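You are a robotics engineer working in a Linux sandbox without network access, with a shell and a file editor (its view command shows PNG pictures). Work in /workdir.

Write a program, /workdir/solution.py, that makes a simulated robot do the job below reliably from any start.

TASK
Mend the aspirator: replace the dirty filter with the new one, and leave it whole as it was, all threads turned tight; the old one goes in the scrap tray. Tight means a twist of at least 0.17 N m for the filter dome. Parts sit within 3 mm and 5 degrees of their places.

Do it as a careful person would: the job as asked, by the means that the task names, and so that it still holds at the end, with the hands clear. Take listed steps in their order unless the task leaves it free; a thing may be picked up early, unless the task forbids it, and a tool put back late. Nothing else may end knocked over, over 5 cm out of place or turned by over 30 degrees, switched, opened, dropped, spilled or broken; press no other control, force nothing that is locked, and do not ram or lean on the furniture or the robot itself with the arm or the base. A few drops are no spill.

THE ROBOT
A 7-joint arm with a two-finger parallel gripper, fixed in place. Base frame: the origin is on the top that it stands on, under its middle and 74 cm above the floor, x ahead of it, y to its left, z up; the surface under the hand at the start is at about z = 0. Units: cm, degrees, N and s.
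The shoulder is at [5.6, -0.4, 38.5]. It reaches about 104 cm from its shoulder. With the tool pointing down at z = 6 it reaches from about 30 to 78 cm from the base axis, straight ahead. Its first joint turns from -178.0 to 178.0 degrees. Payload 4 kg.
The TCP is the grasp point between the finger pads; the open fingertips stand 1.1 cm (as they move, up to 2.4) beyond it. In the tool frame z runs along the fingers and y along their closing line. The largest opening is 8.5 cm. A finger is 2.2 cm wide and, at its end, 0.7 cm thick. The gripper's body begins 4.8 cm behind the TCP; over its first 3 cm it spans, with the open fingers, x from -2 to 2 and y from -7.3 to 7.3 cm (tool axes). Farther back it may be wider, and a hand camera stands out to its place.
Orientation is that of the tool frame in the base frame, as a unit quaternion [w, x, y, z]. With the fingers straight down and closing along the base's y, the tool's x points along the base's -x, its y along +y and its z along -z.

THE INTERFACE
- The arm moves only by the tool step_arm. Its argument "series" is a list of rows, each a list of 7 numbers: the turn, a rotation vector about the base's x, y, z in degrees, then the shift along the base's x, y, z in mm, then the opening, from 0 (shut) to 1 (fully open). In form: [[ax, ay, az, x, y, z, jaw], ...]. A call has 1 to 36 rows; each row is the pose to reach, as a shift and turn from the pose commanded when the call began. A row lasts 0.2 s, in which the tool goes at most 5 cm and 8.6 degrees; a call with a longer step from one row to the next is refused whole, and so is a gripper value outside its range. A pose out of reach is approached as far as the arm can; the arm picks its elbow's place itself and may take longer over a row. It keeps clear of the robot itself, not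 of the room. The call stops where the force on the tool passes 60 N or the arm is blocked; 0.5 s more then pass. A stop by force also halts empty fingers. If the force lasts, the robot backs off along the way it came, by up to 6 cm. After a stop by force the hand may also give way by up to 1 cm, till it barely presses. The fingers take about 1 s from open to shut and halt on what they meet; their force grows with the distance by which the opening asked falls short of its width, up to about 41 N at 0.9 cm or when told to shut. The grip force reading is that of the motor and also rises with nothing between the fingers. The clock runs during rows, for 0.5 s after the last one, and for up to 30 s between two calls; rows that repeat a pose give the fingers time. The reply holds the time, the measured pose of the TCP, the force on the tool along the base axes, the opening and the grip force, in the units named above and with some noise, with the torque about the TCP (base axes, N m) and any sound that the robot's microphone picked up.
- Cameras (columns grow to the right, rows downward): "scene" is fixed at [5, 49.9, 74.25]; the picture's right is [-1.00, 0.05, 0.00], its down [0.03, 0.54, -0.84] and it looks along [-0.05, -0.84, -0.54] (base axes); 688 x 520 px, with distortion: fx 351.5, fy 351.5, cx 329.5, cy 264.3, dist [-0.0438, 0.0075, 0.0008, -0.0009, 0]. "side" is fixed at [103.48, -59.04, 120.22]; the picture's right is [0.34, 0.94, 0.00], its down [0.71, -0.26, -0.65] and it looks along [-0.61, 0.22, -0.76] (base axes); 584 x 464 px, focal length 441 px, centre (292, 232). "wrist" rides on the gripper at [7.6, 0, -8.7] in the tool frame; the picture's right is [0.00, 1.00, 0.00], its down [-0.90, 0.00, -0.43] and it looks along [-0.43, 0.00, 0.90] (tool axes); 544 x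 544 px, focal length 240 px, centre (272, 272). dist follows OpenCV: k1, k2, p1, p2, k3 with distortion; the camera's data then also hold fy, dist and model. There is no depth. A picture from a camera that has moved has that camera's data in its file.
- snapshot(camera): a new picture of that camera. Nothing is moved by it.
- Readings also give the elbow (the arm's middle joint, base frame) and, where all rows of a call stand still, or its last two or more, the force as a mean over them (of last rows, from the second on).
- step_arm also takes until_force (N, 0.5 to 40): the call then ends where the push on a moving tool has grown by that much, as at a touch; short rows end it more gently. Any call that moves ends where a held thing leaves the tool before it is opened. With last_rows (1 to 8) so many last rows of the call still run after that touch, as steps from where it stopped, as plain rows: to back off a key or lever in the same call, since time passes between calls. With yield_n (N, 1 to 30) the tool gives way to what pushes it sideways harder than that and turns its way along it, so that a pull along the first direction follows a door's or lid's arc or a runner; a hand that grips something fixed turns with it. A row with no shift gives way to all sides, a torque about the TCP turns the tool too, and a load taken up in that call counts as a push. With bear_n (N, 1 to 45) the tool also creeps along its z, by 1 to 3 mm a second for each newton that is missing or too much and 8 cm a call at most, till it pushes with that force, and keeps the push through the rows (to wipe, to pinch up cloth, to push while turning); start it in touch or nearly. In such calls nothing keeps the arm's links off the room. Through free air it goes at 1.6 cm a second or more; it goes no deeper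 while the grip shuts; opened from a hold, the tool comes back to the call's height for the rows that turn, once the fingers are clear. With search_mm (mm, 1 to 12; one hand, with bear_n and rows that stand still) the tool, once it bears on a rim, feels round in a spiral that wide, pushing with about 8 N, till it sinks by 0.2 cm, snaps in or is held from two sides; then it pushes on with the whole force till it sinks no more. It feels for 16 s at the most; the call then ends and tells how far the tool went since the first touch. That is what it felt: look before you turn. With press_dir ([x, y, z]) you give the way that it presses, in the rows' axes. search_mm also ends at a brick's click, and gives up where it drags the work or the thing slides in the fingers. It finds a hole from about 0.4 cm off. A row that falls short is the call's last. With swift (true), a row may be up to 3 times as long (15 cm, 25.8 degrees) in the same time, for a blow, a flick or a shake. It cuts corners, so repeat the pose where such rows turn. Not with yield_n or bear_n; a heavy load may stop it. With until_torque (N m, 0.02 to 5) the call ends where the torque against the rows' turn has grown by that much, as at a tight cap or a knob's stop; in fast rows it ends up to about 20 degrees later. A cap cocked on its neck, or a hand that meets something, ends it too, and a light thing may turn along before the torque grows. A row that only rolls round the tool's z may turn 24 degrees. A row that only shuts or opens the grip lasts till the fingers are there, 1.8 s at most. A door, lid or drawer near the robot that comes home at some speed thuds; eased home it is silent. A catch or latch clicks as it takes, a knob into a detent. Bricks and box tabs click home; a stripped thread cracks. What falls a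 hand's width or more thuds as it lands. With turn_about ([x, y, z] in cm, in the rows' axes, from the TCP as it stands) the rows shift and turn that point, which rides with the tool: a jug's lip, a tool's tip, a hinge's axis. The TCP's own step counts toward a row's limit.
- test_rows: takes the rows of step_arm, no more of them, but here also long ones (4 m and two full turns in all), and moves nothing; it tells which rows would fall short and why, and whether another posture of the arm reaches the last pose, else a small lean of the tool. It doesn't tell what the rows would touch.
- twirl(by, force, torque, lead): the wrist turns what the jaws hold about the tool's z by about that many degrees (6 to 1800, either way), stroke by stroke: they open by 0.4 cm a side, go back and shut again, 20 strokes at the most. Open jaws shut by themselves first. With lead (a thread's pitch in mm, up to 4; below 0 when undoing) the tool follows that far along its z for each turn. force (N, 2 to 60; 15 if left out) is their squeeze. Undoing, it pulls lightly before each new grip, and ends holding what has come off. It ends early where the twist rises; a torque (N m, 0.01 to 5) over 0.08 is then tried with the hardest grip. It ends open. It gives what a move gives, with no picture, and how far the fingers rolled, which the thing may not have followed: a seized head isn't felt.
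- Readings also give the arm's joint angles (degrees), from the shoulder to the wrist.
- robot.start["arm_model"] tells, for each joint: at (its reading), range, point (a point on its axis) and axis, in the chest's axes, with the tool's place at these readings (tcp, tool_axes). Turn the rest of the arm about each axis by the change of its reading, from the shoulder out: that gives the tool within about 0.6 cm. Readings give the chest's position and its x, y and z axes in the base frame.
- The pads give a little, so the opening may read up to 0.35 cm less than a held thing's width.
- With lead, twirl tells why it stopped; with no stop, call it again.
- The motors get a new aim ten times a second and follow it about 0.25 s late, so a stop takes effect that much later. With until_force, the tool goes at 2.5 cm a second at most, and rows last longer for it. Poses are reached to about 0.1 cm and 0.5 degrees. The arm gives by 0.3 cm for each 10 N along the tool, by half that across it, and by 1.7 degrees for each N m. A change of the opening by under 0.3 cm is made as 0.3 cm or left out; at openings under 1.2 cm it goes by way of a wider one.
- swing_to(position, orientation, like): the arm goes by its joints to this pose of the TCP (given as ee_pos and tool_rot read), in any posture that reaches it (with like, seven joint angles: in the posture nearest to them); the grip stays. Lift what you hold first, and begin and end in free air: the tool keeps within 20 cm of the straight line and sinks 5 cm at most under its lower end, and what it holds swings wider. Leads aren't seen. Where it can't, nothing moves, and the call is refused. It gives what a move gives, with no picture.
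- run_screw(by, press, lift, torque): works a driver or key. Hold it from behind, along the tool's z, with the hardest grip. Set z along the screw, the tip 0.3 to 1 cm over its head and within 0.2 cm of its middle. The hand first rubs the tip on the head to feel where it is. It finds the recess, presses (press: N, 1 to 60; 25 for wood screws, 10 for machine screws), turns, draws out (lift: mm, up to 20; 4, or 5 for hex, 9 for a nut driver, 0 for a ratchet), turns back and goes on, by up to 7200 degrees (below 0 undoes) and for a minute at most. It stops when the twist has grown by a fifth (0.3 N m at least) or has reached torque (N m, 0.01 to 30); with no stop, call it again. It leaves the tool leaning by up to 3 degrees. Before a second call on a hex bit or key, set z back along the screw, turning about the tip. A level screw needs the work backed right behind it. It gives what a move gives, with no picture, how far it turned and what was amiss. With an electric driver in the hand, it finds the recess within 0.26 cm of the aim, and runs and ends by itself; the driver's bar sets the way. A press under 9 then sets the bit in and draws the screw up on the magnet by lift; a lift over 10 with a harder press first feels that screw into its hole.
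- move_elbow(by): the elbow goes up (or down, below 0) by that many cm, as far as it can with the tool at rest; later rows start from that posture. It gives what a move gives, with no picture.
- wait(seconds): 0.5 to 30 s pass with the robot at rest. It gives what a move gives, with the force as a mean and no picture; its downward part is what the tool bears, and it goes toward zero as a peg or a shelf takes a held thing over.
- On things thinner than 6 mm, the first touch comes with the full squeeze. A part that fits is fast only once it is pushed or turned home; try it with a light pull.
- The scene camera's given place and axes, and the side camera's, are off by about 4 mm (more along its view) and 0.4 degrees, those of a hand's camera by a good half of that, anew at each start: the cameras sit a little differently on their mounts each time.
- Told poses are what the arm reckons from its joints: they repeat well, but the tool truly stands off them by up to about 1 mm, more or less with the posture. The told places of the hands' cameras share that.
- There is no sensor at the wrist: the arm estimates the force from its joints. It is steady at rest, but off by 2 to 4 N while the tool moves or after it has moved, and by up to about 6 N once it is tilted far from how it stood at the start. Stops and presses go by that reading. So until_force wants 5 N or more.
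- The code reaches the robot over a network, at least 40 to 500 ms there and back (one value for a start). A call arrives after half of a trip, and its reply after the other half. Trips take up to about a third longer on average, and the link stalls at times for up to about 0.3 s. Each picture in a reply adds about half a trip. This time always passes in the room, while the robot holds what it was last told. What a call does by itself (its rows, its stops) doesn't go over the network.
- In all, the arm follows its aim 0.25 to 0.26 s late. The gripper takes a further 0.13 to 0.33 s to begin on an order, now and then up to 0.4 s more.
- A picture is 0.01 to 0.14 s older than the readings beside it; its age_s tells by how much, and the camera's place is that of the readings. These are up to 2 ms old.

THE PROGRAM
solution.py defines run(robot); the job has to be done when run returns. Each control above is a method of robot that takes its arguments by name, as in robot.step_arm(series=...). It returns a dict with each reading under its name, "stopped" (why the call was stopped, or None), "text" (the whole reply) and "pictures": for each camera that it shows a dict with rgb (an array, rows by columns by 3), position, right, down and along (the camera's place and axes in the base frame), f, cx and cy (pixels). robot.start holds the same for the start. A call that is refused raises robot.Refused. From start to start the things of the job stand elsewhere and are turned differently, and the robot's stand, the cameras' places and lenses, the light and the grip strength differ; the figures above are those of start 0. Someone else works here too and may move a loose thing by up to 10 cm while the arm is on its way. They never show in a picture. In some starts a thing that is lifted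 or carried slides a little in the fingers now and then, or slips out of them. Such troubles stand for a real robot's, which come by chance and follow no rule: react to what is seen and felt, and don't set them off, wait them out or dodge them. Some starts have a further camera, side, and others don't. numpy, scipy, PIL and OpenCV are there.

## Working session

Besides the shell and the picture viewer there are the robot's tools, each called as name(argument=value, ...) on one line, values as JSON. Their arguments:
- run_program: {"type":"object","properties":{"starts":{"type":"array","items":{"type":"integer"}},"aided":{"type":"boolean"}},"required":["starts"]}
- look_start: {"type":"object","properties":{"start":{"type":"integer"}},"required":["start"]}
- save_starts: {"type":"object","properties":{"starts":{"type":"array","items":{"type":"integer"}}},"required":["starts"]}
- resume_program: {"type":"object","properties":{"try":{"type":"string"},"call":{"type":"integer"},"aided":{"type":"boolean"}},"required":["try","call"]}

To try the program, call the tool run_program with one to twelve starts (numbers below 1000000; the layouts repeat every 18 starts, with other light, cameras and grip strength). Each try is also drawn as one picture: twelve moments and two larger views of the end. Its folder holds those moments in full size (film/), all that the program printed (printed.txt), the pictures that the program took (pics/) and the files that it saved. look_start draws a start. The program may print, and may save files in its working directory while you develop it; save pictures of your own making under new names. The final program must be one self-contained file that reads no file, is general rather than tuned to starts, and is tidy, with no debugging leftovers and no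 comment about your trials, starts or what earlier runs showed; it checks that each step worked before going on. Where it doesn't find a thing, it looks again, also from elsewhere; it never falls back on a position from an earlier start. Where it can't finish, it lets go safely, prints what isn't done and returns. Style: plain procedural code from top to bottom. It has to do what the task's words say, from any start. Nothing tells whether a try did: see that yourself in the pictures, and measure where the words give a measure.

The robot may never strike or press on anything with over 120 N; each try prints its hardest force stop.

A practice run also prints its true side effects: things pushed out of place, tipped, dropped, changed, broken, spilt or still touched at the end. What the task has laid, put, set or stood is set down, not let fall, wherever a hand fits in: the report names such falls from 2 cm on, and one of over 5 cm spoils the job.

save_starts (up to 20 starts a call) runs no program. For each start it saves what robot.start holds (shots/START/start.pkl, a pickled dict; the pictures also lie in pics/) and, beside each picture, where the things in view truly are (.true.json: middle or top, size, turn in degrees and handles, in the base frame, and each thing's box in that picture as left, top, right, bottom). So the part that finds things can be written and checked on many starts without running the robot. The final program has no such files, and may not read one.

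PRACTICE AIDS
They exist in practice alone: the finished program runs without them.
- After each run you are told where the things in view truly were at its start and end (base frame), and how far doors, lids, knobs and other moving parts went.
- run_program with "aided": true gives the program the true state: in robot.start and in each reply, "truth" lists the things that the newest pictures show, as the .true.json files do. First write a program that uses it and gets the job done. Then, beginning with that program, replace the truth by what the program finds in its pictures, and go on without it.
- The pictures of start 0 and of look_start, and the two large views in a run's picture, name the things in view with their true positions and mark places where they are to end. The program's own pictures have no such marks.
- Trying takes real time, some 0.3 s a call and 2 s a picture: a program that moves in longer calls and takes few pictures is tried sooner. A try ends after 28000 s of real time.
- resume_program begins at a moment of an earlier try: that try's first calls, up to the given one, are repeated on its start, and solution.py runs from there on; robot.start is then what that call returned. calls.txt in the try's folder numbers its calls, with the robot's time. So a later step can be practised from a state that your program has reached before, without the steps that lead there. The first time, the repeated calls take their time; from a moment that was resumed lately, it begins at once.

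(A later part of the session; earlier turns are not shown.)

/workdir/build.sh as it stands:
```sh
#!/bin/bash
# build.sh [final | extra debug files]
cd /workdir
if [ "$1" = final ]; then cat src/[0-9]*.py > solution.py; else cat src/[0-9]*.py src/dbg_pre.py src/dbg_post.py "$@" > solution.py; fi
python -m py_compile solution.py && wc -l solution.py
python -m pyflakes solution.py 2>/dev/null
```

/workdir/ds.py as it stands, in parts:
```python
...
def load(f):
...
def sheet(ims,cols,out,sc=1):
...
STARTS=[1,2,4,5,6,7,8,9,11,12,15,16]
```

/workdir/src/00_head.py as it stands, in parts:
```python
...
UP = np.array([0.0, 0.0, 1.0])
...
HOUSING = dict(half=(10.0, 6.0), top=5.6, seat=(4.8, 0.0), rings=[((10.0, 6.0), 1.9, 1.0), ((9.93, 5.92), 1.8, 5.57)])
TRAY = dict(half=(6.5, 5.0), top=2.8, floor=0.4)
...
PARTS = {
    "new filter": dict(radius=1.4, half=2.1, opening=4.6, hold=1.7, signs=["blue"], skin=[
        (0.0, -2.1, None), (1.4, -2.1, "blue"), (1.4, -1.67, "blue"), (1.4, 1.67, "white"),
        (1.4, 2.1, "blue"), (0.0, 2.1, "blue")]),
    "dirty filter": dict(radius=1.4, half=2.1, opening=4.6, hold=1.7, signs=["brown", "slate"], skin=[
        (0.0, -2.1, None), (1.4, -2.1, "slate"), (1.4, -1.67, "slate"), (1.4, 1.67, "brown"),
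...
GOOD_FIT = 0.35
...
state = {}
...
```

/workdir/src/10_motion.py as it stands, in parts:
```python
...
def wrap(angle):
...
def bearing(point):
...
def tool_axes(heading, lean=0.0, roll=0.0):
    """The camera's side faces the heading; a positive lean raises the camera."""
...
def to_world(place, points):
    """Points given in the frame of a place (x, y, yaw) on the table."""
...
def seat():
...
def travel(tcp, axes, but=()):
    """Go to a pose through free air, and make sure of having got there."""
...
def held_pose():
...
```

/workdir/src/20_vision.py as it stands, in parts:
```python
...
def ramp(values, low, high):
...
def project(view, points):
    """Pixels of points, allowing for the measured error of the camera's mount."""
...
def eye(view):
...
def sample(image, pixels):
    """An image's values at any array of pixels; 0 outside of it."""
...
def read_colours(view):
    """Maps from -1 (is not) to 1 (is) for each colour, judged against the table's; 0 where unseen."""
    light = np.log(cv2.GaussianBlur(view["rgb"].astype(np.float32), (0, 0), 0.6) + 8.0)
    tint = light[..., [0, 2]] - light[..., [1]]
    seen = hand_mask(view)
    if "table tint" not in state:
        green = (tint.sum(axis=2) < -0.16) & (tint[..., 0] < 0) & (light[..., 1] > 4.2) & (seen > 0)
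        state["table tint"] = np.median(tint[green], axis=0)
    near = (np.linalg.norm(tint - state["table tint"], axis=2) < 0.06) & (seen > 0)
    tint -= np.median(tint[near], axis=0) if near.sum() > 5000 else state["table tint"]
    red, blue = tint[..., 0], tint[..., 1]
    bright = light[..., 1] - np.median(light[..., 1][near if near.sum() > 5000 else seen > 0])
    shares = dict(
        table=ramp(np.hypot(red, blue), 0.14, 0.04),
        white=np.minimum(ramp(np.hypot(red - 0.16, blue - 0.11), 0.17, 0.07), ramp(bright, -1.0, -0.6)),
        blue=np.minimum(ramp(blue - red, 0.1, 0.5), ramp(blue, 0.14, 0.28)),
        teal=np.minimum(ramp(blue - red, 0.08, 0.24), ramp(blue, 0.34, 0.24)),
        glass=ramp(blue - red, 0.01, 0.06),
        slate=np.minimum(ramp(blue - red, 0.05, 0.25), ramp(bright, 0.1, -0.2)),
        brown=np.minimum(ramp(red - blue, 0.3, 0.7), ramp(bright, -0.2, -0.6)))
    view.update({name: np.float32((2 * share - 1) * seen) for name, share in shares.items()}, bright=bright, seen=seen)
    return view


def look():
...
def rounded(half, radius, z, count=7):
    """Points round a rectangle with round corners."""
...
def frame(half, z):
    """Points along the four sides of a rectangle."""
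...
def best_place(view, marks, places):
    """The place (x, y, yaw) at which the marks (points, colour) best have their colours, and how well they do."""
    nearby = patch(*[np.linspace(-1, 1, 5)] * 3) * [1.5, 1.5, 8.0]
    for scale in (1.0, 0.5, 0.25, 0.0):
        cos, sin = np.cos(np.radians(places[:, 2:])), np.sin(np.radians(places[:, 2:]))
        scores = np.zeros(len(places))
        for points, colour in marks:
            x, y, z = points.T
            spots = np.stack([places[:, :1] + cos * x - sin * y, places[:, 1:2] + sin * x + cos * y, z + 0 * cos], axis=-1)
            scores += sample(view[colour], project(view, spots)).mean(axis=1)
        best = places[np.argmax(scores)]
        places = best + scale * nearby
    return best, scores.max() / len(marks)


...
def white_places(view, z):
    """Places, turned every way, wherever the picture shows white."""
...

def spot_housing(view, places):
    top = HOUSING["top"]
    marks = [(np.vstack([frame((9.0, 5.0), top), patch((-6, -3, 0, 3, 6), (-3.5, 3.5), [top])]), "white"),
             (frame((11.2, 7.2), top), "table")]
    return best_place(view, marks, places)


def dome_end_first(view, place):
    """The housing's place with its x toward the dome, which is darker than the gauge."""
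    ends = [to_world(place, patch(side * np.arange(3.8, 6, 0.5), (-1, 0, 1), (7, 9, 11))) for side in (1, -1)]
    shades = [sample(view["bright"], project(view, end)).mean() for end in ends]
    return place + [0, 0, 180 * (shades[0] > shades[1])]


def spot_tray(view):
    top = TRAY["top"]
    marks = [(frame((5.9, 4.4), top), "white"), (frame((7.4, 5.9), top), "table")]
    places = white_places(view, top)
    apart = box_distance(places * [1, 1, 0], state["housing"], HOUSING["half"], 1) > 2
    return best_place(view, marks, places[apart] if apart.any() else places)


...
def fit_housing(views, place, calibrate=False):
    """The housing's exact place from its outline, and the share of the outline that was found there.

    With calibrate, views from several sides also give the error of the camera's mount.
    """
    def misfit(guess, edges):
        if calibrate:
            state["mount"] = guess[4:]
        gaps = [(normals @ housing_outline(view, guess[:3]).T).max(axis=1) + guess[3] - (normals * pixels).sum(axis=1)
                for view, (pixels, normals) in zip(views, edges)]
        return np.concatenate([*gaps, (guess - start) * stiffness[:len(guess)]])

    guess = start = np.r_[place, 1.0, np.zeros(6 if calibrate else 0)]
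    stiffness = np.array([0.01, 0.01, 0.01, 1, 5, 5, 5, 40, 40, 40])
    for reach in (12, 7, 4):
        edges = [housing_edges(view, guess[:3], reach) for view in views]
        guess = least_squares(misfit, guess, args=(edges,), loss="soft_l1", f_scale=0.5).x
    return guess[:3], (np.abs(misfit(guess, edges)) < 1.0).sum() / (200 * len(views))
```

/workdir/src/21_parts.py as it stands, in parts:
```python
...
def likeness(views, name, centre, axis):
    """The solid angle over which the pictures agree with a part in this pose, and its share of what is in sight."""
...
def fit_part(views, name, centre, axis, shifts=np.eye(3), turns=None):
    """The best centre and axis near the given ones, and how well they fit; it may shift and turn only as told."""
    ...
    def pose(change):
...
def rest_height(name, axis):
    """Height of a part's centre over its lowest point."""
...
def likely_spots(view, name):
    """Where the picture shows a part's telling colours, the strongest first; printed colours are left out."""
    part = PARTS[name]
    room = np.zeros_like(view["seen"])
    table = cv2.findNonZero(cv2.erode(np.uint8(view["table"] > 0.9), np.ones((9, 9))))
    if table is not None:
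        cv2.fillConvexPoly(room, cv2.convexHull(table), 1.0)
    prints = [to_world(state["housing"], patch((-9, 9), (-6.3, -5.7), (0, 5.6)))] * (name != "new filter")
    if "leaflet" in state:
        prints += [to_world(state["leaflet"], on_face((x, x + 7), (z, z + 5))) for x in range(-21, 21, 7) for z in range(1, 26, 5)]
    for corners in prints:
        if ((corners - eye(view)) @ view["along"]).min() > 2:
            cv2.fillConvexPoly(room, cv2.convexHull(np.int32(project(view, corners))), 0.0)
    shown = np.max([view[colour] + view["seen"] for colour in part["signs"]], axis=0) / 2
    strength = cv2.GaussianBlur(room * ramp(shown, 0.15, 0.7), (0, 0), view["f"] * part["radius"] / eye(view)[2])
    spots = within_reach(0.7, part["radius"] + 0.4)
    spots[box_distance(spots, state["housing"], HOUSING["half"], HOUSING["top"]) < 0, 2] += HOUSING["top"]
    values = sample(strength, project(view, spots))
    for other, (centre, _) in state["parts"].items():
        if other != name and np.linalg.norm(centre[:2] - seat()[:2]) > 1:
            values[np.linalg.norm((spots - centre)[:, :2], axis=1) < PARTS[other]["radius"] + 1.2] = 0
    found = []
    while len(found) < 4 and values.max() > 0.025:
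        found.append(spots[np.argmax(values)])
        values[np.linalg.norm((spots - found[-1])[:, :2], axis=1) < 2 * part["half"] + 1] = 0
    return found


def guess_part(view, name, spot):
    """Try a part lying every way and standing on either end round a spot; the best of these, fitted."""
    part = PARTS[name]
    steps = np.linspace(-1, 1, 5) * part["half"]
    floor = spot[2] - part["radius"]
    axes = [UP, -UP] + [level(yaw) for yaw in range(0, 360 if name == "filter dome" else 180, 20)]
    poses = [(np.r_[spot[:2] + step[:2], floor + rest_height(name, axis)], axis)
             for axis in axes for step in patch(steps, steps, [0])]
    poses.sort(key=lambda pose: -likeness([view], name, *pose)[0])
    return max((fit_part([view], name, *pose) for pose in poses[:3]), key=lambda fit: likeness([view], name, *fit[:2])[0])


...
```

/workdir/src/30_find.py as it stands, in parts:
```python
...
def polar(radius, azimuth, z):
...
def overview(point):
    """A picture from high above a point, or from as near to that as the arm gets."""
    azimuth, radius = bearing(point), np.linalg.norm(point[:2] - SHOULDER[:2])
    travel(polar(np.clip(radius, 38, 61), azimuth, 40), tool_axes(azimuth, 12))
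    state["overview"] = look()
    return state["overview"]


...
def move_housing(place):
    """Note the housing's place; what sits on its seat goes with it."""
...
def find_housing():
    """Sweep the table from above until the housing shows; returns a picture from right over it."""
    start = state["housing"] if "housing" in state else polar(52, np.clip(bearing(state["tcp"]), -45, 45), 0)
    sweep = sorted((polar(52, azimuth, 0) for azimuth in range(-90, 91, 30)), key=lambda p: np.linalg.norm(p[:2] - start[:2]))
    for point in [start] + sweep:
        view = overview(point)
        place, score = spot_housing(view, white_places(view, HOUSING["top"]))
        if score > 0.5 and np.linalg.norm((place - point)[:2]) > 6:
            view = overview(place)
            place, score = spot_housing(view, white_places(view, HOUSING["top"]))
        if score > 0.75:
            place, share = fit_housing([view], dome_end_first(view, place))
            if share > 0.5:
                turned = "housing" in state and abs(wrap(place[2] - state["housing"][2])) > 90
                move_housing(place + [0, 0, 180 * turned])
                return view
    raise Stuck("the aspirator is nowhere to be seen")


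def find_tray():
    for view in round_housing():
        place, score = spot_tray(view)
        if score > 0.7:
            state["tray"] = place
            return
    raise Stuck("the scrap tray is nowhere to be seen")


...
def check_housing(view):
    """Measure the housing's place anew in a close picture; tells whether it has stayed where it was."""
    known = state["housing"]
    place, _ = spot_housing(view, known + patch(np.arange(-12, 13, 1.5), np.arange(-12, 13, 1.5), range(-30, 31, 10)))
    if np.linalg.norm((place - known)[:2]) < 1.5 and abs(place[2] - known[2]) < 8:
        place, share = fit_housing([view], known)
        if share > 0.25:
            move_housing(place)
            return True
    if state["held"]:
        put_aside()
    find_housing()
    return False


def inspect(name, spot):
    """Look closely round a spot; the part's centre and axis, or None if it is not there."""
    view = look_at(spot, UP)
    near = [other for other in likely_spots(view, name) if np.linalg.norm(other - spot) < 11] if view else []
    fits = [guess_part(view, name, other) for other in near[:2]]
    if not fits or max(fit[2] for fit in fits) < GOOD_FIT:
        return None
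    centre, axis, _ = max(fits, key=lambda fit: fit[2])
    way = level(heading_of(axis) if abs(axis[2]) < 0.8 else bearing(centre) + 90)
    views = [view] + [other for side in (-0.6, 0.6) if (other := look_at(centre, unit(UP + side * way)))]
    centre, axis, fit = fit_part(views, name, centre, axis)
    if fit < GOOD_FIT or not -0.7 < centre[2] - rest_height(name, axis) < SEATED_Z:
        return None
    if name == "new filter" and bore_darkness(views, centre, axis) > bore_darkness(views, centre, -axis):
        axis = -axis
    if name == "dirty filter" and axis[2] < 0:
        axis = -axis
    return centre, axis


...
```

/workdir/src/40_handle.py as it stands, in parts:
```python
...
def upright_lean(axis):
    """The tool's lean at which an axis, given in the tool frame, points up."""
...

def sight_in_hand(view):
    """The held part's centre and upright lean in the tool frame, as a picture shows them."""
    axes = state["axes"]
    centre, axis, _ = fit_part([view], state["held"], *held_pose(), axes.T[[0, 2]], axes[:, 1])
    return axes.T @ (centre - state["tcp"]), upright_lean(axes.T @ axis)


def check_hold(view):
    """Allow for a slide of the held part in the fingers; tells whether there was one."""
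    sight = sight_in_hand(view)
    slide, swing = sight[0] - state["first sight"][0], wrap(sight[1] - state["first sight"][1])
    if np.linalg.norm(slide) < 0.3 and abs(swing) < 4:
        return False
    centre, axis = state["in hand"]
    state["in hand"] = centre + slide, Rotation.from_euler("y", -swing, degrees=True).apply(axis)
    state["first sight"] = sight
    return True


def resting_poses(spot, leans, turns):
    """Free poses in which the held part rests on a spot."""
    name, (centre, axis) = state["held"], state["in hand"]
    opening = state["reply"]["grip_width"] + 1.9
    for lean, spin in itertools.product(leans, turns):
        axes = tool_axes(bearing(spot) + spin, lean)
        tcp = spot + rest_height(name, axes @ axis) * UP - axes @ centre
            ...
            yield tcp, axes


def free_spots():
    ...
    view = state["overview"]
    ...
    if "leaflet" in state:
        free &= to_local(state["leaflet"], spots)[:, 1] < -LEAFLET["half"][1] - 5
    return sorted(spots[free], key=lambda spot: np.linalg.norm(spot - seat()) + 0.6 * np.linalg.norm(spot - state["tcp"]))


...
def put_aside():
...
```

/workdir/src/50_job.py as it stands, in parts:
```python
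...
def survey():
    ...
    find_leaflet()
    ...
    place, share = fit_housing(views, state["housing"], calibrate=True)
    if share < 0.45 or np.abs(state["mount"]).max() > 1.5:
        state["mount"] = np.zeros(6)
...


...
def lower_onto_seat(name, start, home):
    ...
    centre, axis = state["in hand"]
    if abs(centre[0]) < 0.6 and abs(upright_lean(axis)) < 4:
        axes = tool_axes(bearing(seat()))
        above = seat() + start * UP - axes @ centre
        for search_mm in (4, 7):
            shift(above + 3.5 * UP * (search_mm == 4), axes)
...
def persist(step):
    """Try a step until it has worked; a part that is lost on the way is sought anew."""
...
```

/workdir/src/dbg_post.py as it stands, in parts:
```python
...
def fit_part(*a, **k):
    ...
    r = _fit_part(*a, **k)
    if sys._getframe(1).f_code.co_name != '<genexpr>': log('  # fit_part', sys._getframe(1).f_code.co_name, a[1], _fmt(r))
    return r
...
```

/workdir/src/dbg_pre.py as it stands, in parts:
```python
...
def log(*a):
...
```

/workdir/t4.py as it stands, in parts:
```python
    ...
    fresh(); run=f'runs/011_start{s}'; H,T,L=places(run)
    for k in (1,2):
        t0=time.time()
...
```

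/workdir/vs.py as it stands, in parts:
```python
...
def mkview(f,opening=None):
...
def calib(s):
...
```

```bash
cd /workdir && python - <<'EOF'
s=open('src/20_vision.py').read()
s=s.replace('''    return guess[:3], (np.abs(misfit(guess, edges)) < 1.0).sum() / (200 * len(views))''','''    normals = np.vstack([normals for _, normals in edges])
    normals = normals[np.abs(misfit(guess, edges)[:len(normals)]) < 1.0]
    return guess[:3], np.linalg.eigvalsh(normals.T @ normals)[0] / (75 * len(views))''')
s=s.replace('''"""The housing's exact place from its outline, and the share of the outline that was found there.
''','''"""The housing's exact place from its outline, and the share of its shorter sides that was found there.
''')
s=s.replace('def spot_housing(view, places):','def spot_housing(view):').replace('''             (frame((11.2, 7.2), top), "table")]
    return best_place(view, marks, places)


def dome_end_first(view, place):
    """The housing's place with its x toward the dome, which is darker than the gauge."""
''','''             (frame((11.2, 7.2), top), "table")]
    place, score = best_place(view, marks, white_places(view, top))
''').replace('''def spot_housing(view):
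''','''def spot_housing(view):
    """The housing's rough place, with its x toward the dome, which is darker than the gauge."""
''').replace("return place + [0, 0, 180 * (shades[0] > shades[1])]","return place + [0, 0, 180 * (shades[0] > shades[1])], score")
open('src/20_vision.py','w').write(s)
s=open('src/30_find.py').read()
s=s.replace('spot_housing(view, white_places(view, HOUSING["top"]))','spot_housing(view)').replace('dome_end_first(view, place)','place').replace('if share > 0.5:','if share > 0.35:')
a=s.index('    known = state["housing"]'); b=s.index('    if state["held"]:\n        put_aside()')
s=s[:a]+'''    place, share = fit_housing([view], state["housing"])
    if share > 0.2:
        move_housing(place)
        return True
'''+s[b:]
open('src/30_find.py','w').write(s)
s=open('src/21_parts.py').read()
s=s.replace('view["f"] * part["radius"] / eye(view)[2]','view["f"] * 2.1 / eye(view)[2]').replace('values.max() > 0.025','values.max() > 0.012').replace('< 2 * part["half"] + 1] = 0','< 7] = 0')
open('src/21_parts.py','w').write(s)
s=open('src/50_job.py').read()
s=s.replace('share < 0.45','share < 0.35')
open('src/50_job.py','w').write(s)
EOF
cat > t9.py <<'EOF'
from vs import *
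for s in STARTS:
    V=calib(s); v=V[0]; tc=np.array(v['truth']['new filter']['centre'])
    state['parts']={'filter dome':(seat(),UP),'dirty filter':(seat(),UP)}
    known=state['housing']
    print(s,[np.round(p-tc,1).tolist() for p in likely_spots(v,'new filter')],['%.2f'%fit_housing([w],known)[1] for w in V],['%.2f'%fit_housing([V[3]],np.r_[to_world(known,[*d,0])[:2],known[2]])[1] for d in ((0.7,0),(1.5,0),(4,0),(0,1.5),(0,4))])
EOF
python t9.py; ./build.sh
```

```text
1 [[1.9, 0.4, -0.5], [-5.1, -0.3, -0.5]] ['0.98', '0.92', '0.61', '0.76', '0.77'] ['0.76', '0.28', '0.04', '0.65', '0.00']
2 [[-1.2, 0.9, -0.1], [3.0, -4.7, -0.1]] ['0.98', '0.63', '0.71', '0.55', '0.77'] ['0.55', '0.49', '0.01', '0.53', '0.01']
4 [[0.8, 0.7, -0.5]] ['0.98', '0.86', '0.68', '0.58', '0.85'] ['0.59', '0.07', '0.02', '0.18', '0.00']
5 [[1.1, 1.2, -0.5], [-3.1, -4.4, -0.5]] ['0.98', '0.94', '0.75', '0.78', '0.87'] ['0.78', '0.29', '0.03', '0.75', '0.00']
6 [[-0.1, 0.5, -0.5]] ['0.98', '0.82', '0.84', '0.64', '0.77'] ['0.63', '0.63', '0.01', '0.63', '0.01']
7 [[0.3, 0.9, 0.4], [8.0, -15.2, 6.0], [-0.4, -6.1, 6.0]] ['0.89', '0.63', '0.57', '0.61', '0.66'] ['0.60', '0.60', '0.01', '0.58', '0.04']
8 [[0.5, 1.4, 0.4], [-3.7, -4.2, 0.4], [-19.8, 30.1, 6.0]] ['0.98', '0.88', '0.67', '0.57', '0.73'] ['0.58', '0.60', '0.02', '0.30', '0.00']
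9 [[-0.7, 0.9, -0.5]] ['0.88', '0.75', '0.58', '0.66', '0.78'] ['0.66', '0.12', '0.02', '0.27', '0.00']
11 [[0.3, -0.7, -0.5], [-6.7, 0.0, -0.5], [21.3, 16.1, 5.1]] ['0.98', '0.65', '0.57', '0.62', '0.79'] ['0.63', '0.61', '0.01', '0.57', '0.00']
12 [[0.4, -0.3, -0.5], [-2.4, 20.7, 5.1]] ['0.65', '0.52', '0.41', '0.40', '0.50'] ['0.41', '0.38', '0.02', '0.15', '0.00']
15 [[1.5, 0.2, 0.4], [-5.5, -1.2, 0.4], [27.4, 2.3, 6.0]] ['0.98', '0.99', '0.87', '0.95', '0.88'] ['0.94', '0.83', '0.03', '0.46', '0.01']
16 [[-1.4, 0.2, -0.5]] ['0.98', '0.84', '0.68', '0.75', '0.66'] ['0.75', '0.22', '0.01', '0.21', '0.00']
1216 solution.py
```

run_program(starts=[1], aided=true)

```text
start 1: the program ran to its end; ended at 249 s after 84 calls; force stops 0; side effects: none; picture: runs/014_start1/film.png
truly, at the start (base frame, cm): aspirator middle [60.7, -11.2, 4.2], turned 143.0 degrees; new filter middle [70.5, -24.6, 2.3], turned -147.0 degrees; filter dome middle [56.5, -8.8, 9.1], turned 143.0 degrees; dirty filter middle [56.5, -8.8, 9.1], turned 143.0 degrees; scrap tray top [41.9, 0.1, 0.4], turned 133.0 degrees; scrap tray middle [41.9, 0.1, 1.4], turned 133.0 degrees
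truly, at the end (base frame, cm): aspirator middle [60.7, -11.2, 4.2], turned 143.0 degrees; new filter middle [66.8, 5.4, 2.1], turned 171.0 degrees; filter dome middle [57.4, 7.4, 3.3], turned -18.0 degrees; dirty filter middle [65.0, 14.9, 2.1], turned 167.0 degrees; scrap tray top [41.9, 0.1, 0.4], turned 133.0 degrees; scrap tray middle [41.9, 0.1, 1.4], turned 133.0 degrees
Stopped, as the hand cannot get into the scrap tray. Not done: putting the dirty filter in the scrap tray; pressing the new filter on; screwing the dome tight; taking the hand clear.
```

```bash
cd /workdir && cat > show.sh <<'EOF'
#!/bin/bash
# show.sh run [width]
sed "s/| joint angles[^|]*//; s/; the commanded pose.*//; s/('aspirat[^)]*), //; s/grip_width/w/; s/| grasp_force[^|]*//; s/| mean force[^|]*//; s/ee_pos: //; s/step_arm //; s/time: /t/; s/force: /F/; s/| moment[^|]*//; s/<persist.*<g//; s/<persist//; s/<g\b//g; s/the force on the tool changed by as much as was asked/FORCE/" $1/log.txt | cut -c1-${2:-220}
EOF
./show.sh runs/014_start1 170 | grep -v "^[0-9]* SNAP"
```

```text
1 shift<survey 4  t1.7 | [50.12, 26.57, 40.01] | F[-0.9, -2.6, 1.0] | w: 8.53 
2 travel<overview<find_housing<survey 21  t6.9 | [50.61, 26.88, 40.02] | F[-1.0, -1.5, 0.4] | w: 8.53 
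  # spot_housing () -> ([60.75, -11.81, 146.0], 0.34) 
4 travel<overview<find_housing<survey 2  t8.8 | [51.04, 25.99, 39.98] | F[-1.7, -0.9, -0.7] | w: 8.53 
  # spot_housing () -> ([60.0, -10.31, 142.0], 0.44) 
6 travel<overview<find_housing<survey 8  t12.3 | [31.95, 45.03, 39.94] | F[-1.1, -0.8, -2.0] | w: 8.53 
  # spot_housing () -> ([64.69, -12.38, 318.0], 0.07) 
8 travel<overview<find_housing<survey 16  t17.1 | [58.05, -0.01, 40.01] | F[0.5, -0.7, 2.5] | w: 8.53 
  # spot_housing () -> ([59.44, -11.06, 144.0], 0.99) 
10 travel<overview<find_housing<survey 5  t19.6 | [59.47, -11.1, 40.05] | F[-1.7, -1.7, -0.2] | w: 8.53 
  # spot_housing () -> ([59.44, -11.62, 143.0], 1.00) 
  # fit_housing () -> ([60.17, -11.41, 143.12], 0.98) 
12 travel<overview<round_housing<find_leaflet<survey 2  t21.9 | [60.16, -11.32, 39.93] | F[-0.7, 0.6, -0.1] | w: 8.53 
  # spot_leaflet () -> ([38.88, -26.21, 148.12], 0.74) 
14 travel<overview<round_housing<find_tray<survey 1  t23.9 | [60.19, -11.42, 40.05] | F[-1.9, -1.0, -2.0] | w: 8.53 
  # spot_tray () -> ([41.44, 0.38, 133.0], 0.96) 
16 travel<survey 9  t27.3 | [63.29, -13.85, 17.08] | F[-1.6, -1.7, 2.6] | w: 8.53 
18 travel<survey 16  t32.2 | [56.39, -8.52, 17.09] | F[-0.3, -0.9, 0.9] | w: 8.53 
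20 travel<survey 16  t37.0 | [56.32, -8.53, 17.11] | F[0.2, -0.8, 0.8] | w: 8.53 
22 travel<survey 17  t42.0 | [56.32, -8.55, 17.09] | F[0.2, -1.1, -0.3] | w: 8.53 
23 move_elbow travel<survey 0 {'by': 30} t44.2 | [56.37, -8.56, 17.14] | F[-0.1, 0.4, -1.9] | w: 8.53 | out of reach, approached as far as the arm can: row 1
  # fit_housing () -> ([60.35, -11.67, 142.86], 0.93) [0.09, 0.19, -0.02, -0.02, 0.18, -0.01]
  # survey () -> True 
25 set_opening<find<stand_up<ready_new_filter 2  t47.1 | [56.35, -8.56, 17.11] | F[-0.2, 0.2, -2.0] | w: 8.53 
26 travel<overview<round_housing<find<stand_up<ready_new_filter 23  t52.6 | [60.36, -11.6, 40.03] | F[-2.2, -1.5, 0.4] | w: 8.53 
  # likely_spots (new filter) -> ([72.4, -24.2, 1.8]) 
28 travel<look_at<inspect<find<stand_up 12  t56.7 | [65.25, -21.65, 12.18] | F[-0.5, -1.0, 0.5] | w: 8.53 
  # likely_spots (new filter) -> ([72.4, -24.2, 1.8], [65.4, -24.9, 1.8]) 
  # guess_part (new filter) -> ([70.53, -24.65, 1.84], [0.99, 0.11, 0.09], 0.90) 
  # guess_part (new filter) -> ([69.84, -21.71, 16.4], [-0.69, -0.2, 0.69], 0.52) 
30 travel<look_at<inspect<find<stand_up 12  t61.6 | [61.73, -16.54, 11.25] | F[-1.2, -2.0, 1.4] | w: 8.53 
32 travel<look_at<inspect<find<stand_up 8  t64.8 | [75.5, -17.71, 9.55] | F[-0.7, -2.6, 0.6] | w: 8.53 
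  # fit_part inspect new filter ([70.56, -24.65, 2.33], [0.99, 0.11, 0.03], 0.83)
  # bore_darkness () -> 0.62 
  # bore_darkness () -> -0.04 
  # inspect (new filter) -> ([70.56, -24.65, 2.33], [-0.99, -0.11, -0.03]) 
34 travel<hover<take<stand_up<ready_new_filter 18  t70.2 | [67.5, -24.98, 9.26] | F[-1.2, -0.5, 0.9] | w: 4.62 
  # fit_part hover new filter ([70.6, -24.61, 2.33], [-0.99, -0.11, -0.03], 0.77)
36 shift<reach_for<take<stand_up<ready_new_filter 13 {'until_force': 12} t74.2 | [69.99, -24.6, 3.64] | F[-1.0, -2.4, 1.6] | w: 4.62 
37 settle<reach_for<take<stand_up<ready_new_filter 2  t75.6 | [69.93, -24.73, 3.82] | F[-0.4, -0.5, 0.3] | w: 4.62 
38 settle<reach_for<take<stand_up<ready_new_filter 2  t76.9 | [70.0, -24.68, 3.67] | F[-1.8, 0.2, 1.8] | w: 4.62 
39 set_opening<take<stand_up<ready_new_filter 2  t79.0 | [70.0, -24.68, 3.69] | F[-1.7, 0.2, 1.9] | w: 2.75 
  # fit_part sight_in_hand new filter ([70.61, -24.6, 2.21], [-0.99, -0.1, 0.05], 0.89)
  # sight_in_hand () -> ([0.04, 0.0, 1.61], 63.34) 
41 shift<rise<stand_up<ready_new_filter 1  t81.1 | [70.04, -24.63, 6.7] | F[-1.4, -1.2, -1.7] | w: 2.75 
  # aside_pose () -> ([65.39, 5.71, 2.66], arr) 
42 travel<put_aside<stand_up<ready_new_filter 30  t88.1 | [65.41, 5.66, 6.6] | F[-2.4, -0.4, 1.2] | w: 2.75 
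43 move_elbow travel<put_aside<stand_up<ready_new_filter 0 {'by': 30} t92.3 | [65.39, 5.66, 6.64] | F[-0.7, -1.3, 0.2] | w: 2.75 | out of reach, approached as far as the 
  # fit_part sight_in_hand new filter ([66.83, 5.41, 6.11], [-0.13, 0.02, 0.99], 0.50)
  # sight_in_hand () -> ([0.06, -0.0, 1.56], 60.60) 
  # check_hold () -> False 
45 shift<set_down<put_aside<stand_up<ready_new_filter 6 {'until_force': 10} t95.1 | [65.39, 5.69, 3.87] | F[-2.8, -1.1, 1.3] | w: 2.75 
46 shift<lower_to_touch<set_down<put_aside<stand_up<ready_new_filter 25 {'until_force': 5} t98.9 | [65.35, 5.67, 2.61] | F[-5.1, -0.2, 2.3] | w: 2.75 | stopped in row 14:
47 set_opening<let_go<set_down<put_aside<stand_up<ready_new_filter 2  t100.8 | [65.36, 5.67, 2.6] | F[-4.8, -0.1, 1.6] | w: 4.62 
48 shift<rise<set_down<put_aside<stand_up<ready_new_filter 2  t102.1 | [65.33, 5.68, 9.58] | F[-1.5, -2.5, -1.1] | w: 4.62 
49 travel<hover<ready_new_filter 10  t105.3 | [66.73, 5.34, 9.71] | F[-1.3, -1.8, -1.3] | w: 4.62 
  # fit_part hover new filter ([66.8, 5.41, 2.05], [0.0, 0.0, 1.0], 0.72)
  # bore_darkness () -> 0.00 
  # ready_new_filter () -> True 
51 travel<overview<unscrew_dome 15  t110.7 | [60.37, -11.54, 40.02] | F[-1.5, 0.7, -0.1] | w: 4.62 
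53 travel<over_seat<unscrew_dome 9  t114.7 | [56.57, -8.81, 16.19] | F[-2.4, -2.0, 1.5] | w: 7.04 
  # fit_housing () -> ([60.35, -11.68, 142.77], 0.75) 
55 shift<reach_for<unscrew_dome 13 {'until_force': 12} t119.0 | [56.55, -8.73, 9.96] | F[-1.1, -0.3, 0.5] | w: 7.04 
56 twirl unscrew_dome 0 {'by': -900, 'force': 25, 'lead': -4.0} t186.6 | [56.55, -8.76, 11.52] | F[0.1, -0.8, -0.2] | w: 5.17 | fingers rolled: -741.0 | strokes: 6 | stop
57 shift<unscrew_dome 12 {'until_force': 12} t189.9 | [56.52, -8.77, 17.52] | F[0.4, -3.0, -1.2] | w: 5.17 
  # fit_part sight_in_hand filter dome ([55.94, -8.88, 16.73], [-0.14, -0.03, 0.99], 0.72)
  # sight_in_hand () -> ([0.59, 0.01, 0.79], 8.17) 
  # unscrew_dome () -> True 
  # aside_pose () -> ([57.47, 7.38, 4.33], arr) 
59 travel<put_aside<stand_up<park_dome 30  t197.5 | [57.49, 7.42, 8.28] | F[-0.2, -2.8, 1.0] | w: 5.17 
  # fit_part sight_in_hand filter dome ([57.92, 7.47, 7.55], [0.09, 0.02, 1.0], 0.75)
  # sight_in_hand () -> ([0.43, 0.01, 0.73], 5.02) 
  # check_hold () -> False 
61 shift<set_down<put_aside<stand_up<park_dome 6 {'until_force': 10} t200.2 | [57.46, 7.4, 5.56] | F[-2.0, -0.2, 0.6] | w: 5.17 
62 shift<lower_to_touch<set_down<put_aside<stand_up<park_dome 25 {'until_force': 5} t203.9 | [57.43, 7.39, 4.39] | F[-1.3, -2.1, 0.5] | w: 5.13 | stopped in row 14: FORCE
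63 set_opening<let_go<set_down<put_aside<stand_up<park_dome 2  t205.9 | [57.44, 7.39, 4.38] | F[-0.9, -2.0, -0.1] | w: 7.04 
64 shift<rise<set_down<put_aside<stand_up<park_dome 2  t207.9 | [57.46, 7.39, 11.31] | F[-0.5, -2.0, 0.5] | w: 7.04 
  # park_dome () -> True 
65 travel<overview<round_housing<find_tray<scrap_dirty_filter 15  t212.0 | [60.29, -11.72, 39.98] | F[-2.5, -2.5, -0.3] | w: 7.04 
  # spot_tray () -> ([41.62, 0.0, 133.0], 0.92) 
67 travel<over_seat<scrap_dirty_filter 9  t215.4 | [56.59, -8.73, 17.13] | F[0.7, -1.2, -0.8] | w: 7.04 
  # fit_housing () -> ([60.34, -11.65, 142.74], 0.95) 
69 travel<hover<take<scrap_dirty_filter 2  t217.7 | [56.5, -8.78, 16.74] | F[-0.5, -0.3, 0.4] | w: 4.62 
  # fit_part hover dirty filter ([56.56, -8.76, 9.1], [0.0, 0.0, 1.0], 0.60)
71 shift<reach_for<take<scrap_dirty_filter 12 {'until_force': 12} t221.7 | [56.54, -8.78, 10.8] | F[-0.3, -0.6, 0.5] | w: 4.62 
72 set_opening<take<scrap_dirty_filter 2  t223.6 | [56.52, -8.76, 10.79] | F[-0.4, -0.4, 1.5] | w: 2.79 
  # fit_part sight_in_hand dirty filter ([56.2, -8.71, 8.85], [0.05, -0.01, 1.0], 0.87)
  # sight_in_hand () -> ([-0.32, -0.0, 1.94], 2.67) 
74 shift<scrap_dirty_filter 18  t228.7 | [56.51, -8.8, 13.57] | F[-0.5, -2.0, 0.9] | w: 2.79 | heard: pop
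75 travel<scrap_dirty_filter 8  t231.3 | [41.59, 0.01, 13.14] | F[-1.2, -2.5, 2.1] | w: 2.79 
  # spot_tray () -> ([37.69, -17.81, 152.0], 0.43) 
  # fit_part sight_in_hand dirty filter ([41.23, 0.02, 11.06], [0.06, -0.01, 1.0], 0.88)
  # sight_in_hand () -> ([-0.37, 0.0, 2.08], 3.48) 
  # check_hold () -> False 
  # scrap_dirty_filter RAISED Stuck the hand cannot get into the scrap tray
  # aside_pose () -> ([65.1, 14.93, 3.79], arr) 
77 travel<put_aside<give_up 13  t235.5 | [65.18, 14.98, 7.81] | F[-2.5, -0.3, -0.5] | w: 2.79 
  # fit_part sight_in_hand dirty filter ([64.76, 14.87, 5.65], [0.05, 0.01, 1.0], 0.85)
  # sight_in_hand () -> ([-0.44, 0.0, 2.16], 3.12) 
  # check_hold () -> False 
79 shift<set_down<put_aside<give_up 6 {'until_force': 10} t238.3 | [65.12, 14.88, 4.97] | F[-1.0, -2.2, 0.8] | w: 2.79 
80 shift<lower_to_touch<set_down<put_aside<give_up 25 {'until_force': 5} t242.0 | [65.06, 14.93, 3.8] | F[-0.6, -1.0, 1.4] | w: 2.79 | stopped in row 14: FORCE
81 set_opening<let_go<set_down<put_aside<give_up 2  t243.9 | [65.06, 14.93, 3.78] | F[-0.5, -0.8, 1.2] | w: 4.73 
82 shift<rise<set_down<put_aside<give_up 2  t245.2 | [64.96, 14.94, 10.81] | F[-0.5, -2.0, -2.0] | w: 4.73 
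83 set_opening<give_up 2  t247.1 | [65.03, 14.97, 10.8] | F[-0.6, -0.3, 0.1] | w: 8.53 
84 shift<rise<give_up 6  t249.2 | [65.03, 14.88, 30.0] | F[-0.7, -0.8, -0.8] | w: 8.53 
```

```bash
cd /workdir && python - <<'EOF'
s=open('src/20_vision.py').read()
s=s.replace('''        scores = np.zeros(len(places))
''','''        scores, in_sight = np.zeros((2, len(places)))
''').replace('''            scores += sample(view[colour], project(view, spots)).mean(axis=1)
        best = places[np.argmax(scores)]
        places = best + scale * nearby
    return best, scores.max() / len(marks)''','''            pixels = project(view, spots)
            scores += sample(view[colour], pixels).mean(axis=1)
            in_sight += 0.3 + 0.7 * sample(view["seen"], pixels).mean(axis=1)
        best = np.argmax(scores)
        places = places[best] + scale * nearby
    return places[0], scores[best] / in_sight[best]''')
s=s.replace('''def spot_tray(view):
    top = TRAY["top"]
    marks = [(frame((5.9, 4.4), top), "white"), (frame((7.4, 5.9), top), "table")]
    places = white_places(view, top)
''','''def spot_tray(view, near=None):
    top = TRAY["top"]
    marks = [(frame((5.9, 4.4), top), "white"), (frame((7.4, 5.9), top), "table")]
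    places = white_places(view, top) if near is None else near[None]
''')
open('src/20_vision.py','w').write(s)

s=open('src/21_parts.py').read()
s=s.replace('''    return max((fit_part([view], name, *pose) for pose in poses[:3]), key=lambda fit: likeness([view], name, *fit[:2])[0])''','''    fits = [fit_part([view], name, *pose) for pose in poses[:3]]
    fits = [fit for fit in fits if fit[2] > GOOD_FIT and -2.5 < fit[0][2] - rest_height(name, fit[1]) - floor < 3.5]
    return max(fits, key=lambda fit: likeness([view], name, *fit[:2])[0], default=None)''').replace('the best of these, fitted."""','the best of these, fitted, or None."""')
open('src/21_parts.py','w').write(s)

s=open('src/30_find.py').read()
s=s.replace('''    fits = [guess_part(view, name, other) for other in near[:2]]
    if not fits or max(fit[2] for fit in fits) < GOOD_FIT:
''','''    fits = [fit for other in near[:2] if (fit := guess_part(view, name, other))]
    if not fits:
''')
s=s.replace('if score > 0.5 and','if score > 0.3 and')
s=s.replace('''    travel(polar(np.clip(radius, 38, 61), azimuth, 40), tool_axes(azimuth, 12))
    state["overview"] = look()
''','''    tcp = polar(np.clip(radius, 38, 61), azimuth, 40)
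    if np.linalg.norm(tcp - state["tcp"]) > 6 or state.get("overview", {}).get("tcp") is not state["tcp"]:
        travel(tcp, tool_axes(azimuth, 12))
        state["overview"] = look()
''')
open('src/30_find.py','w').write(s)

s=open('src/40_handle.py').read()
a=s.index('def sight_in_hand'); b=s.index('def resting_poses')
s=s[:a]+'''def sight_in_hand(view):
    """The held part's open end and upright lean in the tool frame, as a picture shows them."""
    name, axes = state["held"], state["axes"]
    centre, axis, _ = fit_part([view], name, *held_pose(), axes.T[[0, 2]], axes[:, 1])
    return axes.T @ (centre - PARTS[name]["half"] * axis - state["tcp"]), upright_lean(axes.T @ axis)


def check_hold(view):
    """Allow for a slide of the held part in the fingers; tells whether there was one."""
    sight = sight_in_hand(view)
    slide, swing = sight[0] - state["first sight"][0], wrap(sight[1] - state["first sight"][1])
    if np.linalg.norm(slide) < 0.3 and abs(swing) < 7:
        return False
    centre, axis = state["in hand"]
    turned = Rotation.from_euler("y", -swing, degrees=True).apply(axis)
    state["in hand"] = centre + slide + PARTS[state["held"]]["half"] * (turned - axis), turned
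    state["first sight"] = sight
    return True


'''+s[b:]
s=s.replace('+ 0.6 * np.linalg.norm(spot - state["tcp"])','+ 1.2 * np.linalg.norm(spot - state["tcp"])')
open('src/40_handle.py','w').write(s)

s=open('src/50_job.py').read()
s=s.replace('''        place, score = spot_tray(view)
        if score < 0.4:''','''        place, score = spot_tray(view, near=tray)
        if score < 0.4:''')
s=s.replace('''    if abs(centre[0]) < 0.6 and abs(upright_lean(axis)) < 4:
        axes = tool_axes(bearing(seat()))
        above = seat() + start * UP - axes @ centre
''','''    mouth = centre - PARTS[name]["half"] * axis
    if abs(mouth[0]) < 0.45 and abs(upright_lean(axis)) < 7:
        axes = tool_axes(bearing(seat()))
        above = seat() + (start - PARTS[name]["half"]) * UP - axes @ mouth
''')
open('src/50_job.py','w').write(s)
s=open('src/dbg_post.py').read()
s=s.replace("!= '<genexpr>'","not in ('<genexpr>', '<listcomp>', 'guess_part', 'sight_in_hand')")
open('src/dbg_post.py','w').write(s)
EOF
./build.sh
cat >> vs.py <<'EOF'
def restore(f):
    d=load(f); state.clear(); state.update(d['state']); return mkview(f)
EOF
cat > t10.py <<'EOF'
from vs import *
ims=[]
for f in sorted(glob.glob('runs/014_start1/snap*')):
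    d=load(f)
    if d['held'] or 'hover' in d['who']:
        v=restore(f); ims.append(v['rgb'][:440,60:-60])
        if 'scrap' in d['who'] and d['held'] and 'hold' not in d['who']: print(spot_tray(v,near=state['tray']),state['tray'], spot_tray(v,near=state['tray']+[5,0,0]), spot_tray(v,near=state['tray']+[0,5,0]))
sheet(ims,5,'a.png',0.8)
EOF
python t10.py
```

```text
1224 solution.py
(array([ 42.  ,   0.75, 132.  ]), np.float64(0.6350131039230433)) [ 41.625   0.    133.   ] (array([ 44.    ,   2.4375, 127.    ]), np.float64(0.31881640232006375)) (array([ 42.9375,   4.8125, 131.    ]), np.float64(0.053714288879814893))
```

View /workdir/a.png

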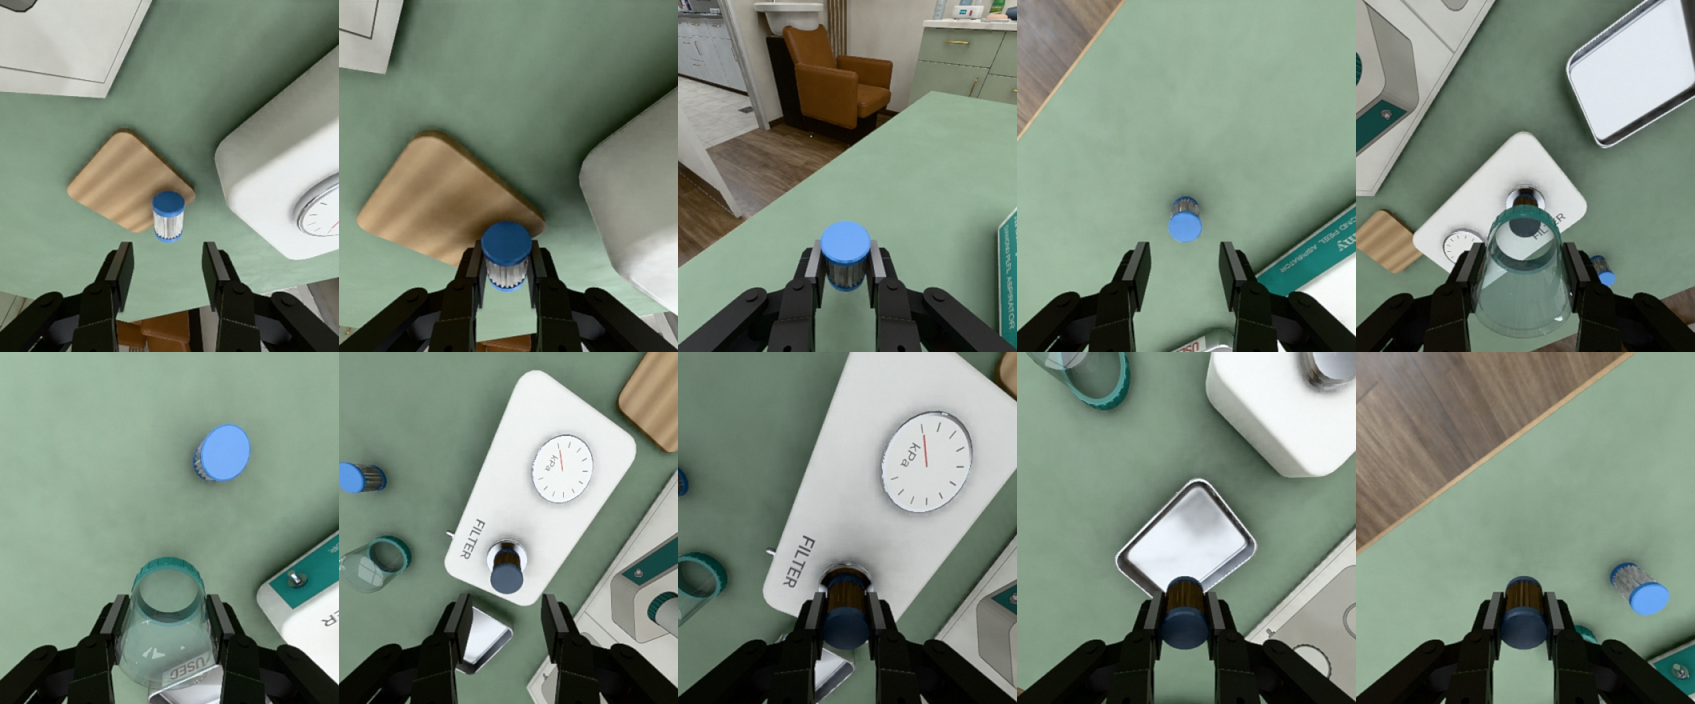

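```bash
cd /workdir && python - <<'EOF'
s=open('src/20_vision.py').read()
s=s.replace('''        white=np.minimum(ramp(np.hypot(red - 0.16, blue - 0.11), 0.17, 0.07), ramp(bright, -1.0, -0.6)),''','''        thing=ramp(np.hypot(red, blue), 0.04, 0.14),
        white=np.minimum(ramp(np.hypot(red - 0.16, blue - 0.11), 0.17, 0.07), ramp(bright, -1.5, -1.1)),''')
s=s.replace('''marks = [(frame((5.9, 4.4), top), "white"), (frame((7.4, 5.9), top), "table")]''','''marks = [(frame((2.5, 1.5), TRAY["floor"]), "white"), (frame((6.0, 4.5), top), "thing"), (frame((7.3, 5.8), top), "table")]''')
open('src/20_vision.py','w').write(s)
EOF
python t10.py; sed -i 's/for k in (1,2)/for k in (1,)/' t4.py; python t4.py; cat > t11.py <<'EOF'
from vs import *
for s in STARTS:
    V=calib(s); state['housing']=state['housing']; v=V[0]
    # best false tray: blank the true one
    px=project(v,to_world(state['tray'],rounded((8,6.5),1,2))); 
    for k,val in (('table',1),('thing',-1),('white',-1)): cv2.fillConvexPoly(v[k],cv2.convexHull(np.int32(px)),val)
    a=spot_tray(v)[1]
    px=project(v,to_world(state['housing'],rounded((12,8),1,4))); 
    for k,val in (('table',1),('thing',-1),('white',-1)): cv2.fillConvexPoly(v[k],cv2.convexHull(np.int32(px)),val)
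    print(s,'false tray %.2f'%a,'false housing %.2f'%spot_housing(v)[1],end=' | ')
EOF
python t11.py
```

```text
(array([ 42.375 ,   0.1875, 132.    ]), np.float64(0.9213087158161556)) [ 41.625   0.    133.   ] (array([ 44.   ,   1.875, 125.   ]), np.float64(0.5713316845181209)) (array([ 40.125,   2.375, 127.   ]), np.float64(0.566743854333979))
1 1 [-1.1  0.2  0. ] 1.00 [-0.2  0.2  0.2] 0.98 | tray [-0.1  0.1  0. ] 1.00 | leaf [-0.1 -0.   1.2] 0.88 0.4s [ 8. 25.  5.]
2 1 [-0.4 -0.7 -1. ] 1.00 [ 0.1 -0.  -0.6] 0.98 | tray [ 0.1 -0.3  1. ] 0.98 | leaf [0.3 0.6 0.4] 0.91 0.3s [ 2. 25. -5.]
4 1 [ 0.1  0.3 -3. ] 1.00 [ 0.3 -0.  -0.3] 0.98 | tray [0.3 0.1 2. ] 0.99 | leaf [0.4 0.1 0.7] 0.89 0.3s [12. 22. -7.]
5 1 [-0.5  0.3 -1. ] 1.00 [0.2 0.2 0.1] 0.99 | tray [ 0.6 -0.   1. ] 0.99 | leaf [0.2 0.6 1.1] 0.94 0.4s [-7. 21. 12.]
6 1 [ 0.5 -0.3  2. ] 1.00 [0.6 0.1 0.4] 0.98 | tray [ 0.3 -0.1  1. ] 1.00 | leaf [ 0.6 -0.3  1.4] 0.90 0.3s [ 10.  30. -10.]
7 1 [ 0.2 -0.8  1. ] 0.96 [-0.  -0.1 -0.1] 0.89 | tray [-0.1 -0.2  0. ] 1.00 | leaf [-0.1 -0.5 -0.1] 0.94 0.3s [15. 20. -1.]
8 1 [-0.7  0.  -1. ] 1.00 [ 0.1  0.  -0.1] 0.98 | tray [0.8 0.1 1. ] 0.99 | leaf [ 0.3 -0.3  0.9] 0.81 0.3s [13. 30. 13.]
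9 1 [ 0.4 -0.5 -5. ] 0.98 [ 0.1 -0.1 -0.6] 0.93 | tray [ 0.  -0.4 -1. ] 0.98 | leaf [ 0.2 -0.1 -0.6] 0.88 0.3s [ 9. 27. -8.]
11 1 [-0.4  1.1  3. ] 1.00 [-0.5  0.5 -0.3] 0.96 | tray [-0.8  0.1 -2. ] 1.00 | leaf [0.1 0.5 0.7] 0.93 0.3s [ 3. 26.  0.]
12 1 [0.2 0.4 4. ] 0.96 [0.2 0.2 0.2] 0.69 | tray [ 0.4 -0.3 -1. ] 0.95 | leaf [0.1 0.1 1.2] 0.94 0.3s [ 4. 25.  2.]
15 1 [-1.1  0.1 -1. ] 1.00 [-0.3  0.3 -0.2] 0.98 | tray [-0.5 -0.  -3. ] 0.98 | leaf [-0.3 -0.   0.8] 0.89 0.3s [ 21.  20. -18.]
16 1 [-0.5  0.5 -1. ] 1.00 [0.1 0.3 0.2] 0.98 | tray [ 0.1  0.5 -2. ] 1.00 | leaf [-0.1  0.4 -0.8] 0.88 0.3s [ 1. 32. -3.]
1 false tray 0.63 false housing 0.60 | 2 false tray 0.59 false housing 0.45 | 4 false tray 0.63 false housing 0.60 | 5 false tray 0.63 false housing 0.59 | 6 false tray 0.58 false housing 0.50 | 7 false tray 0.58 false housing 0.50 | 8 false tray 0.65 false housing 0.62 | 9 false tray 0.60 false housing 0.61 | 11 false tray 0.58 false housing 0.44 | 12 false tray 0.58 false housing 0.43 | 15 false tray 0.65 false housing 0.49 | 16 false tray 0.71 false housing 0.59 | 
```

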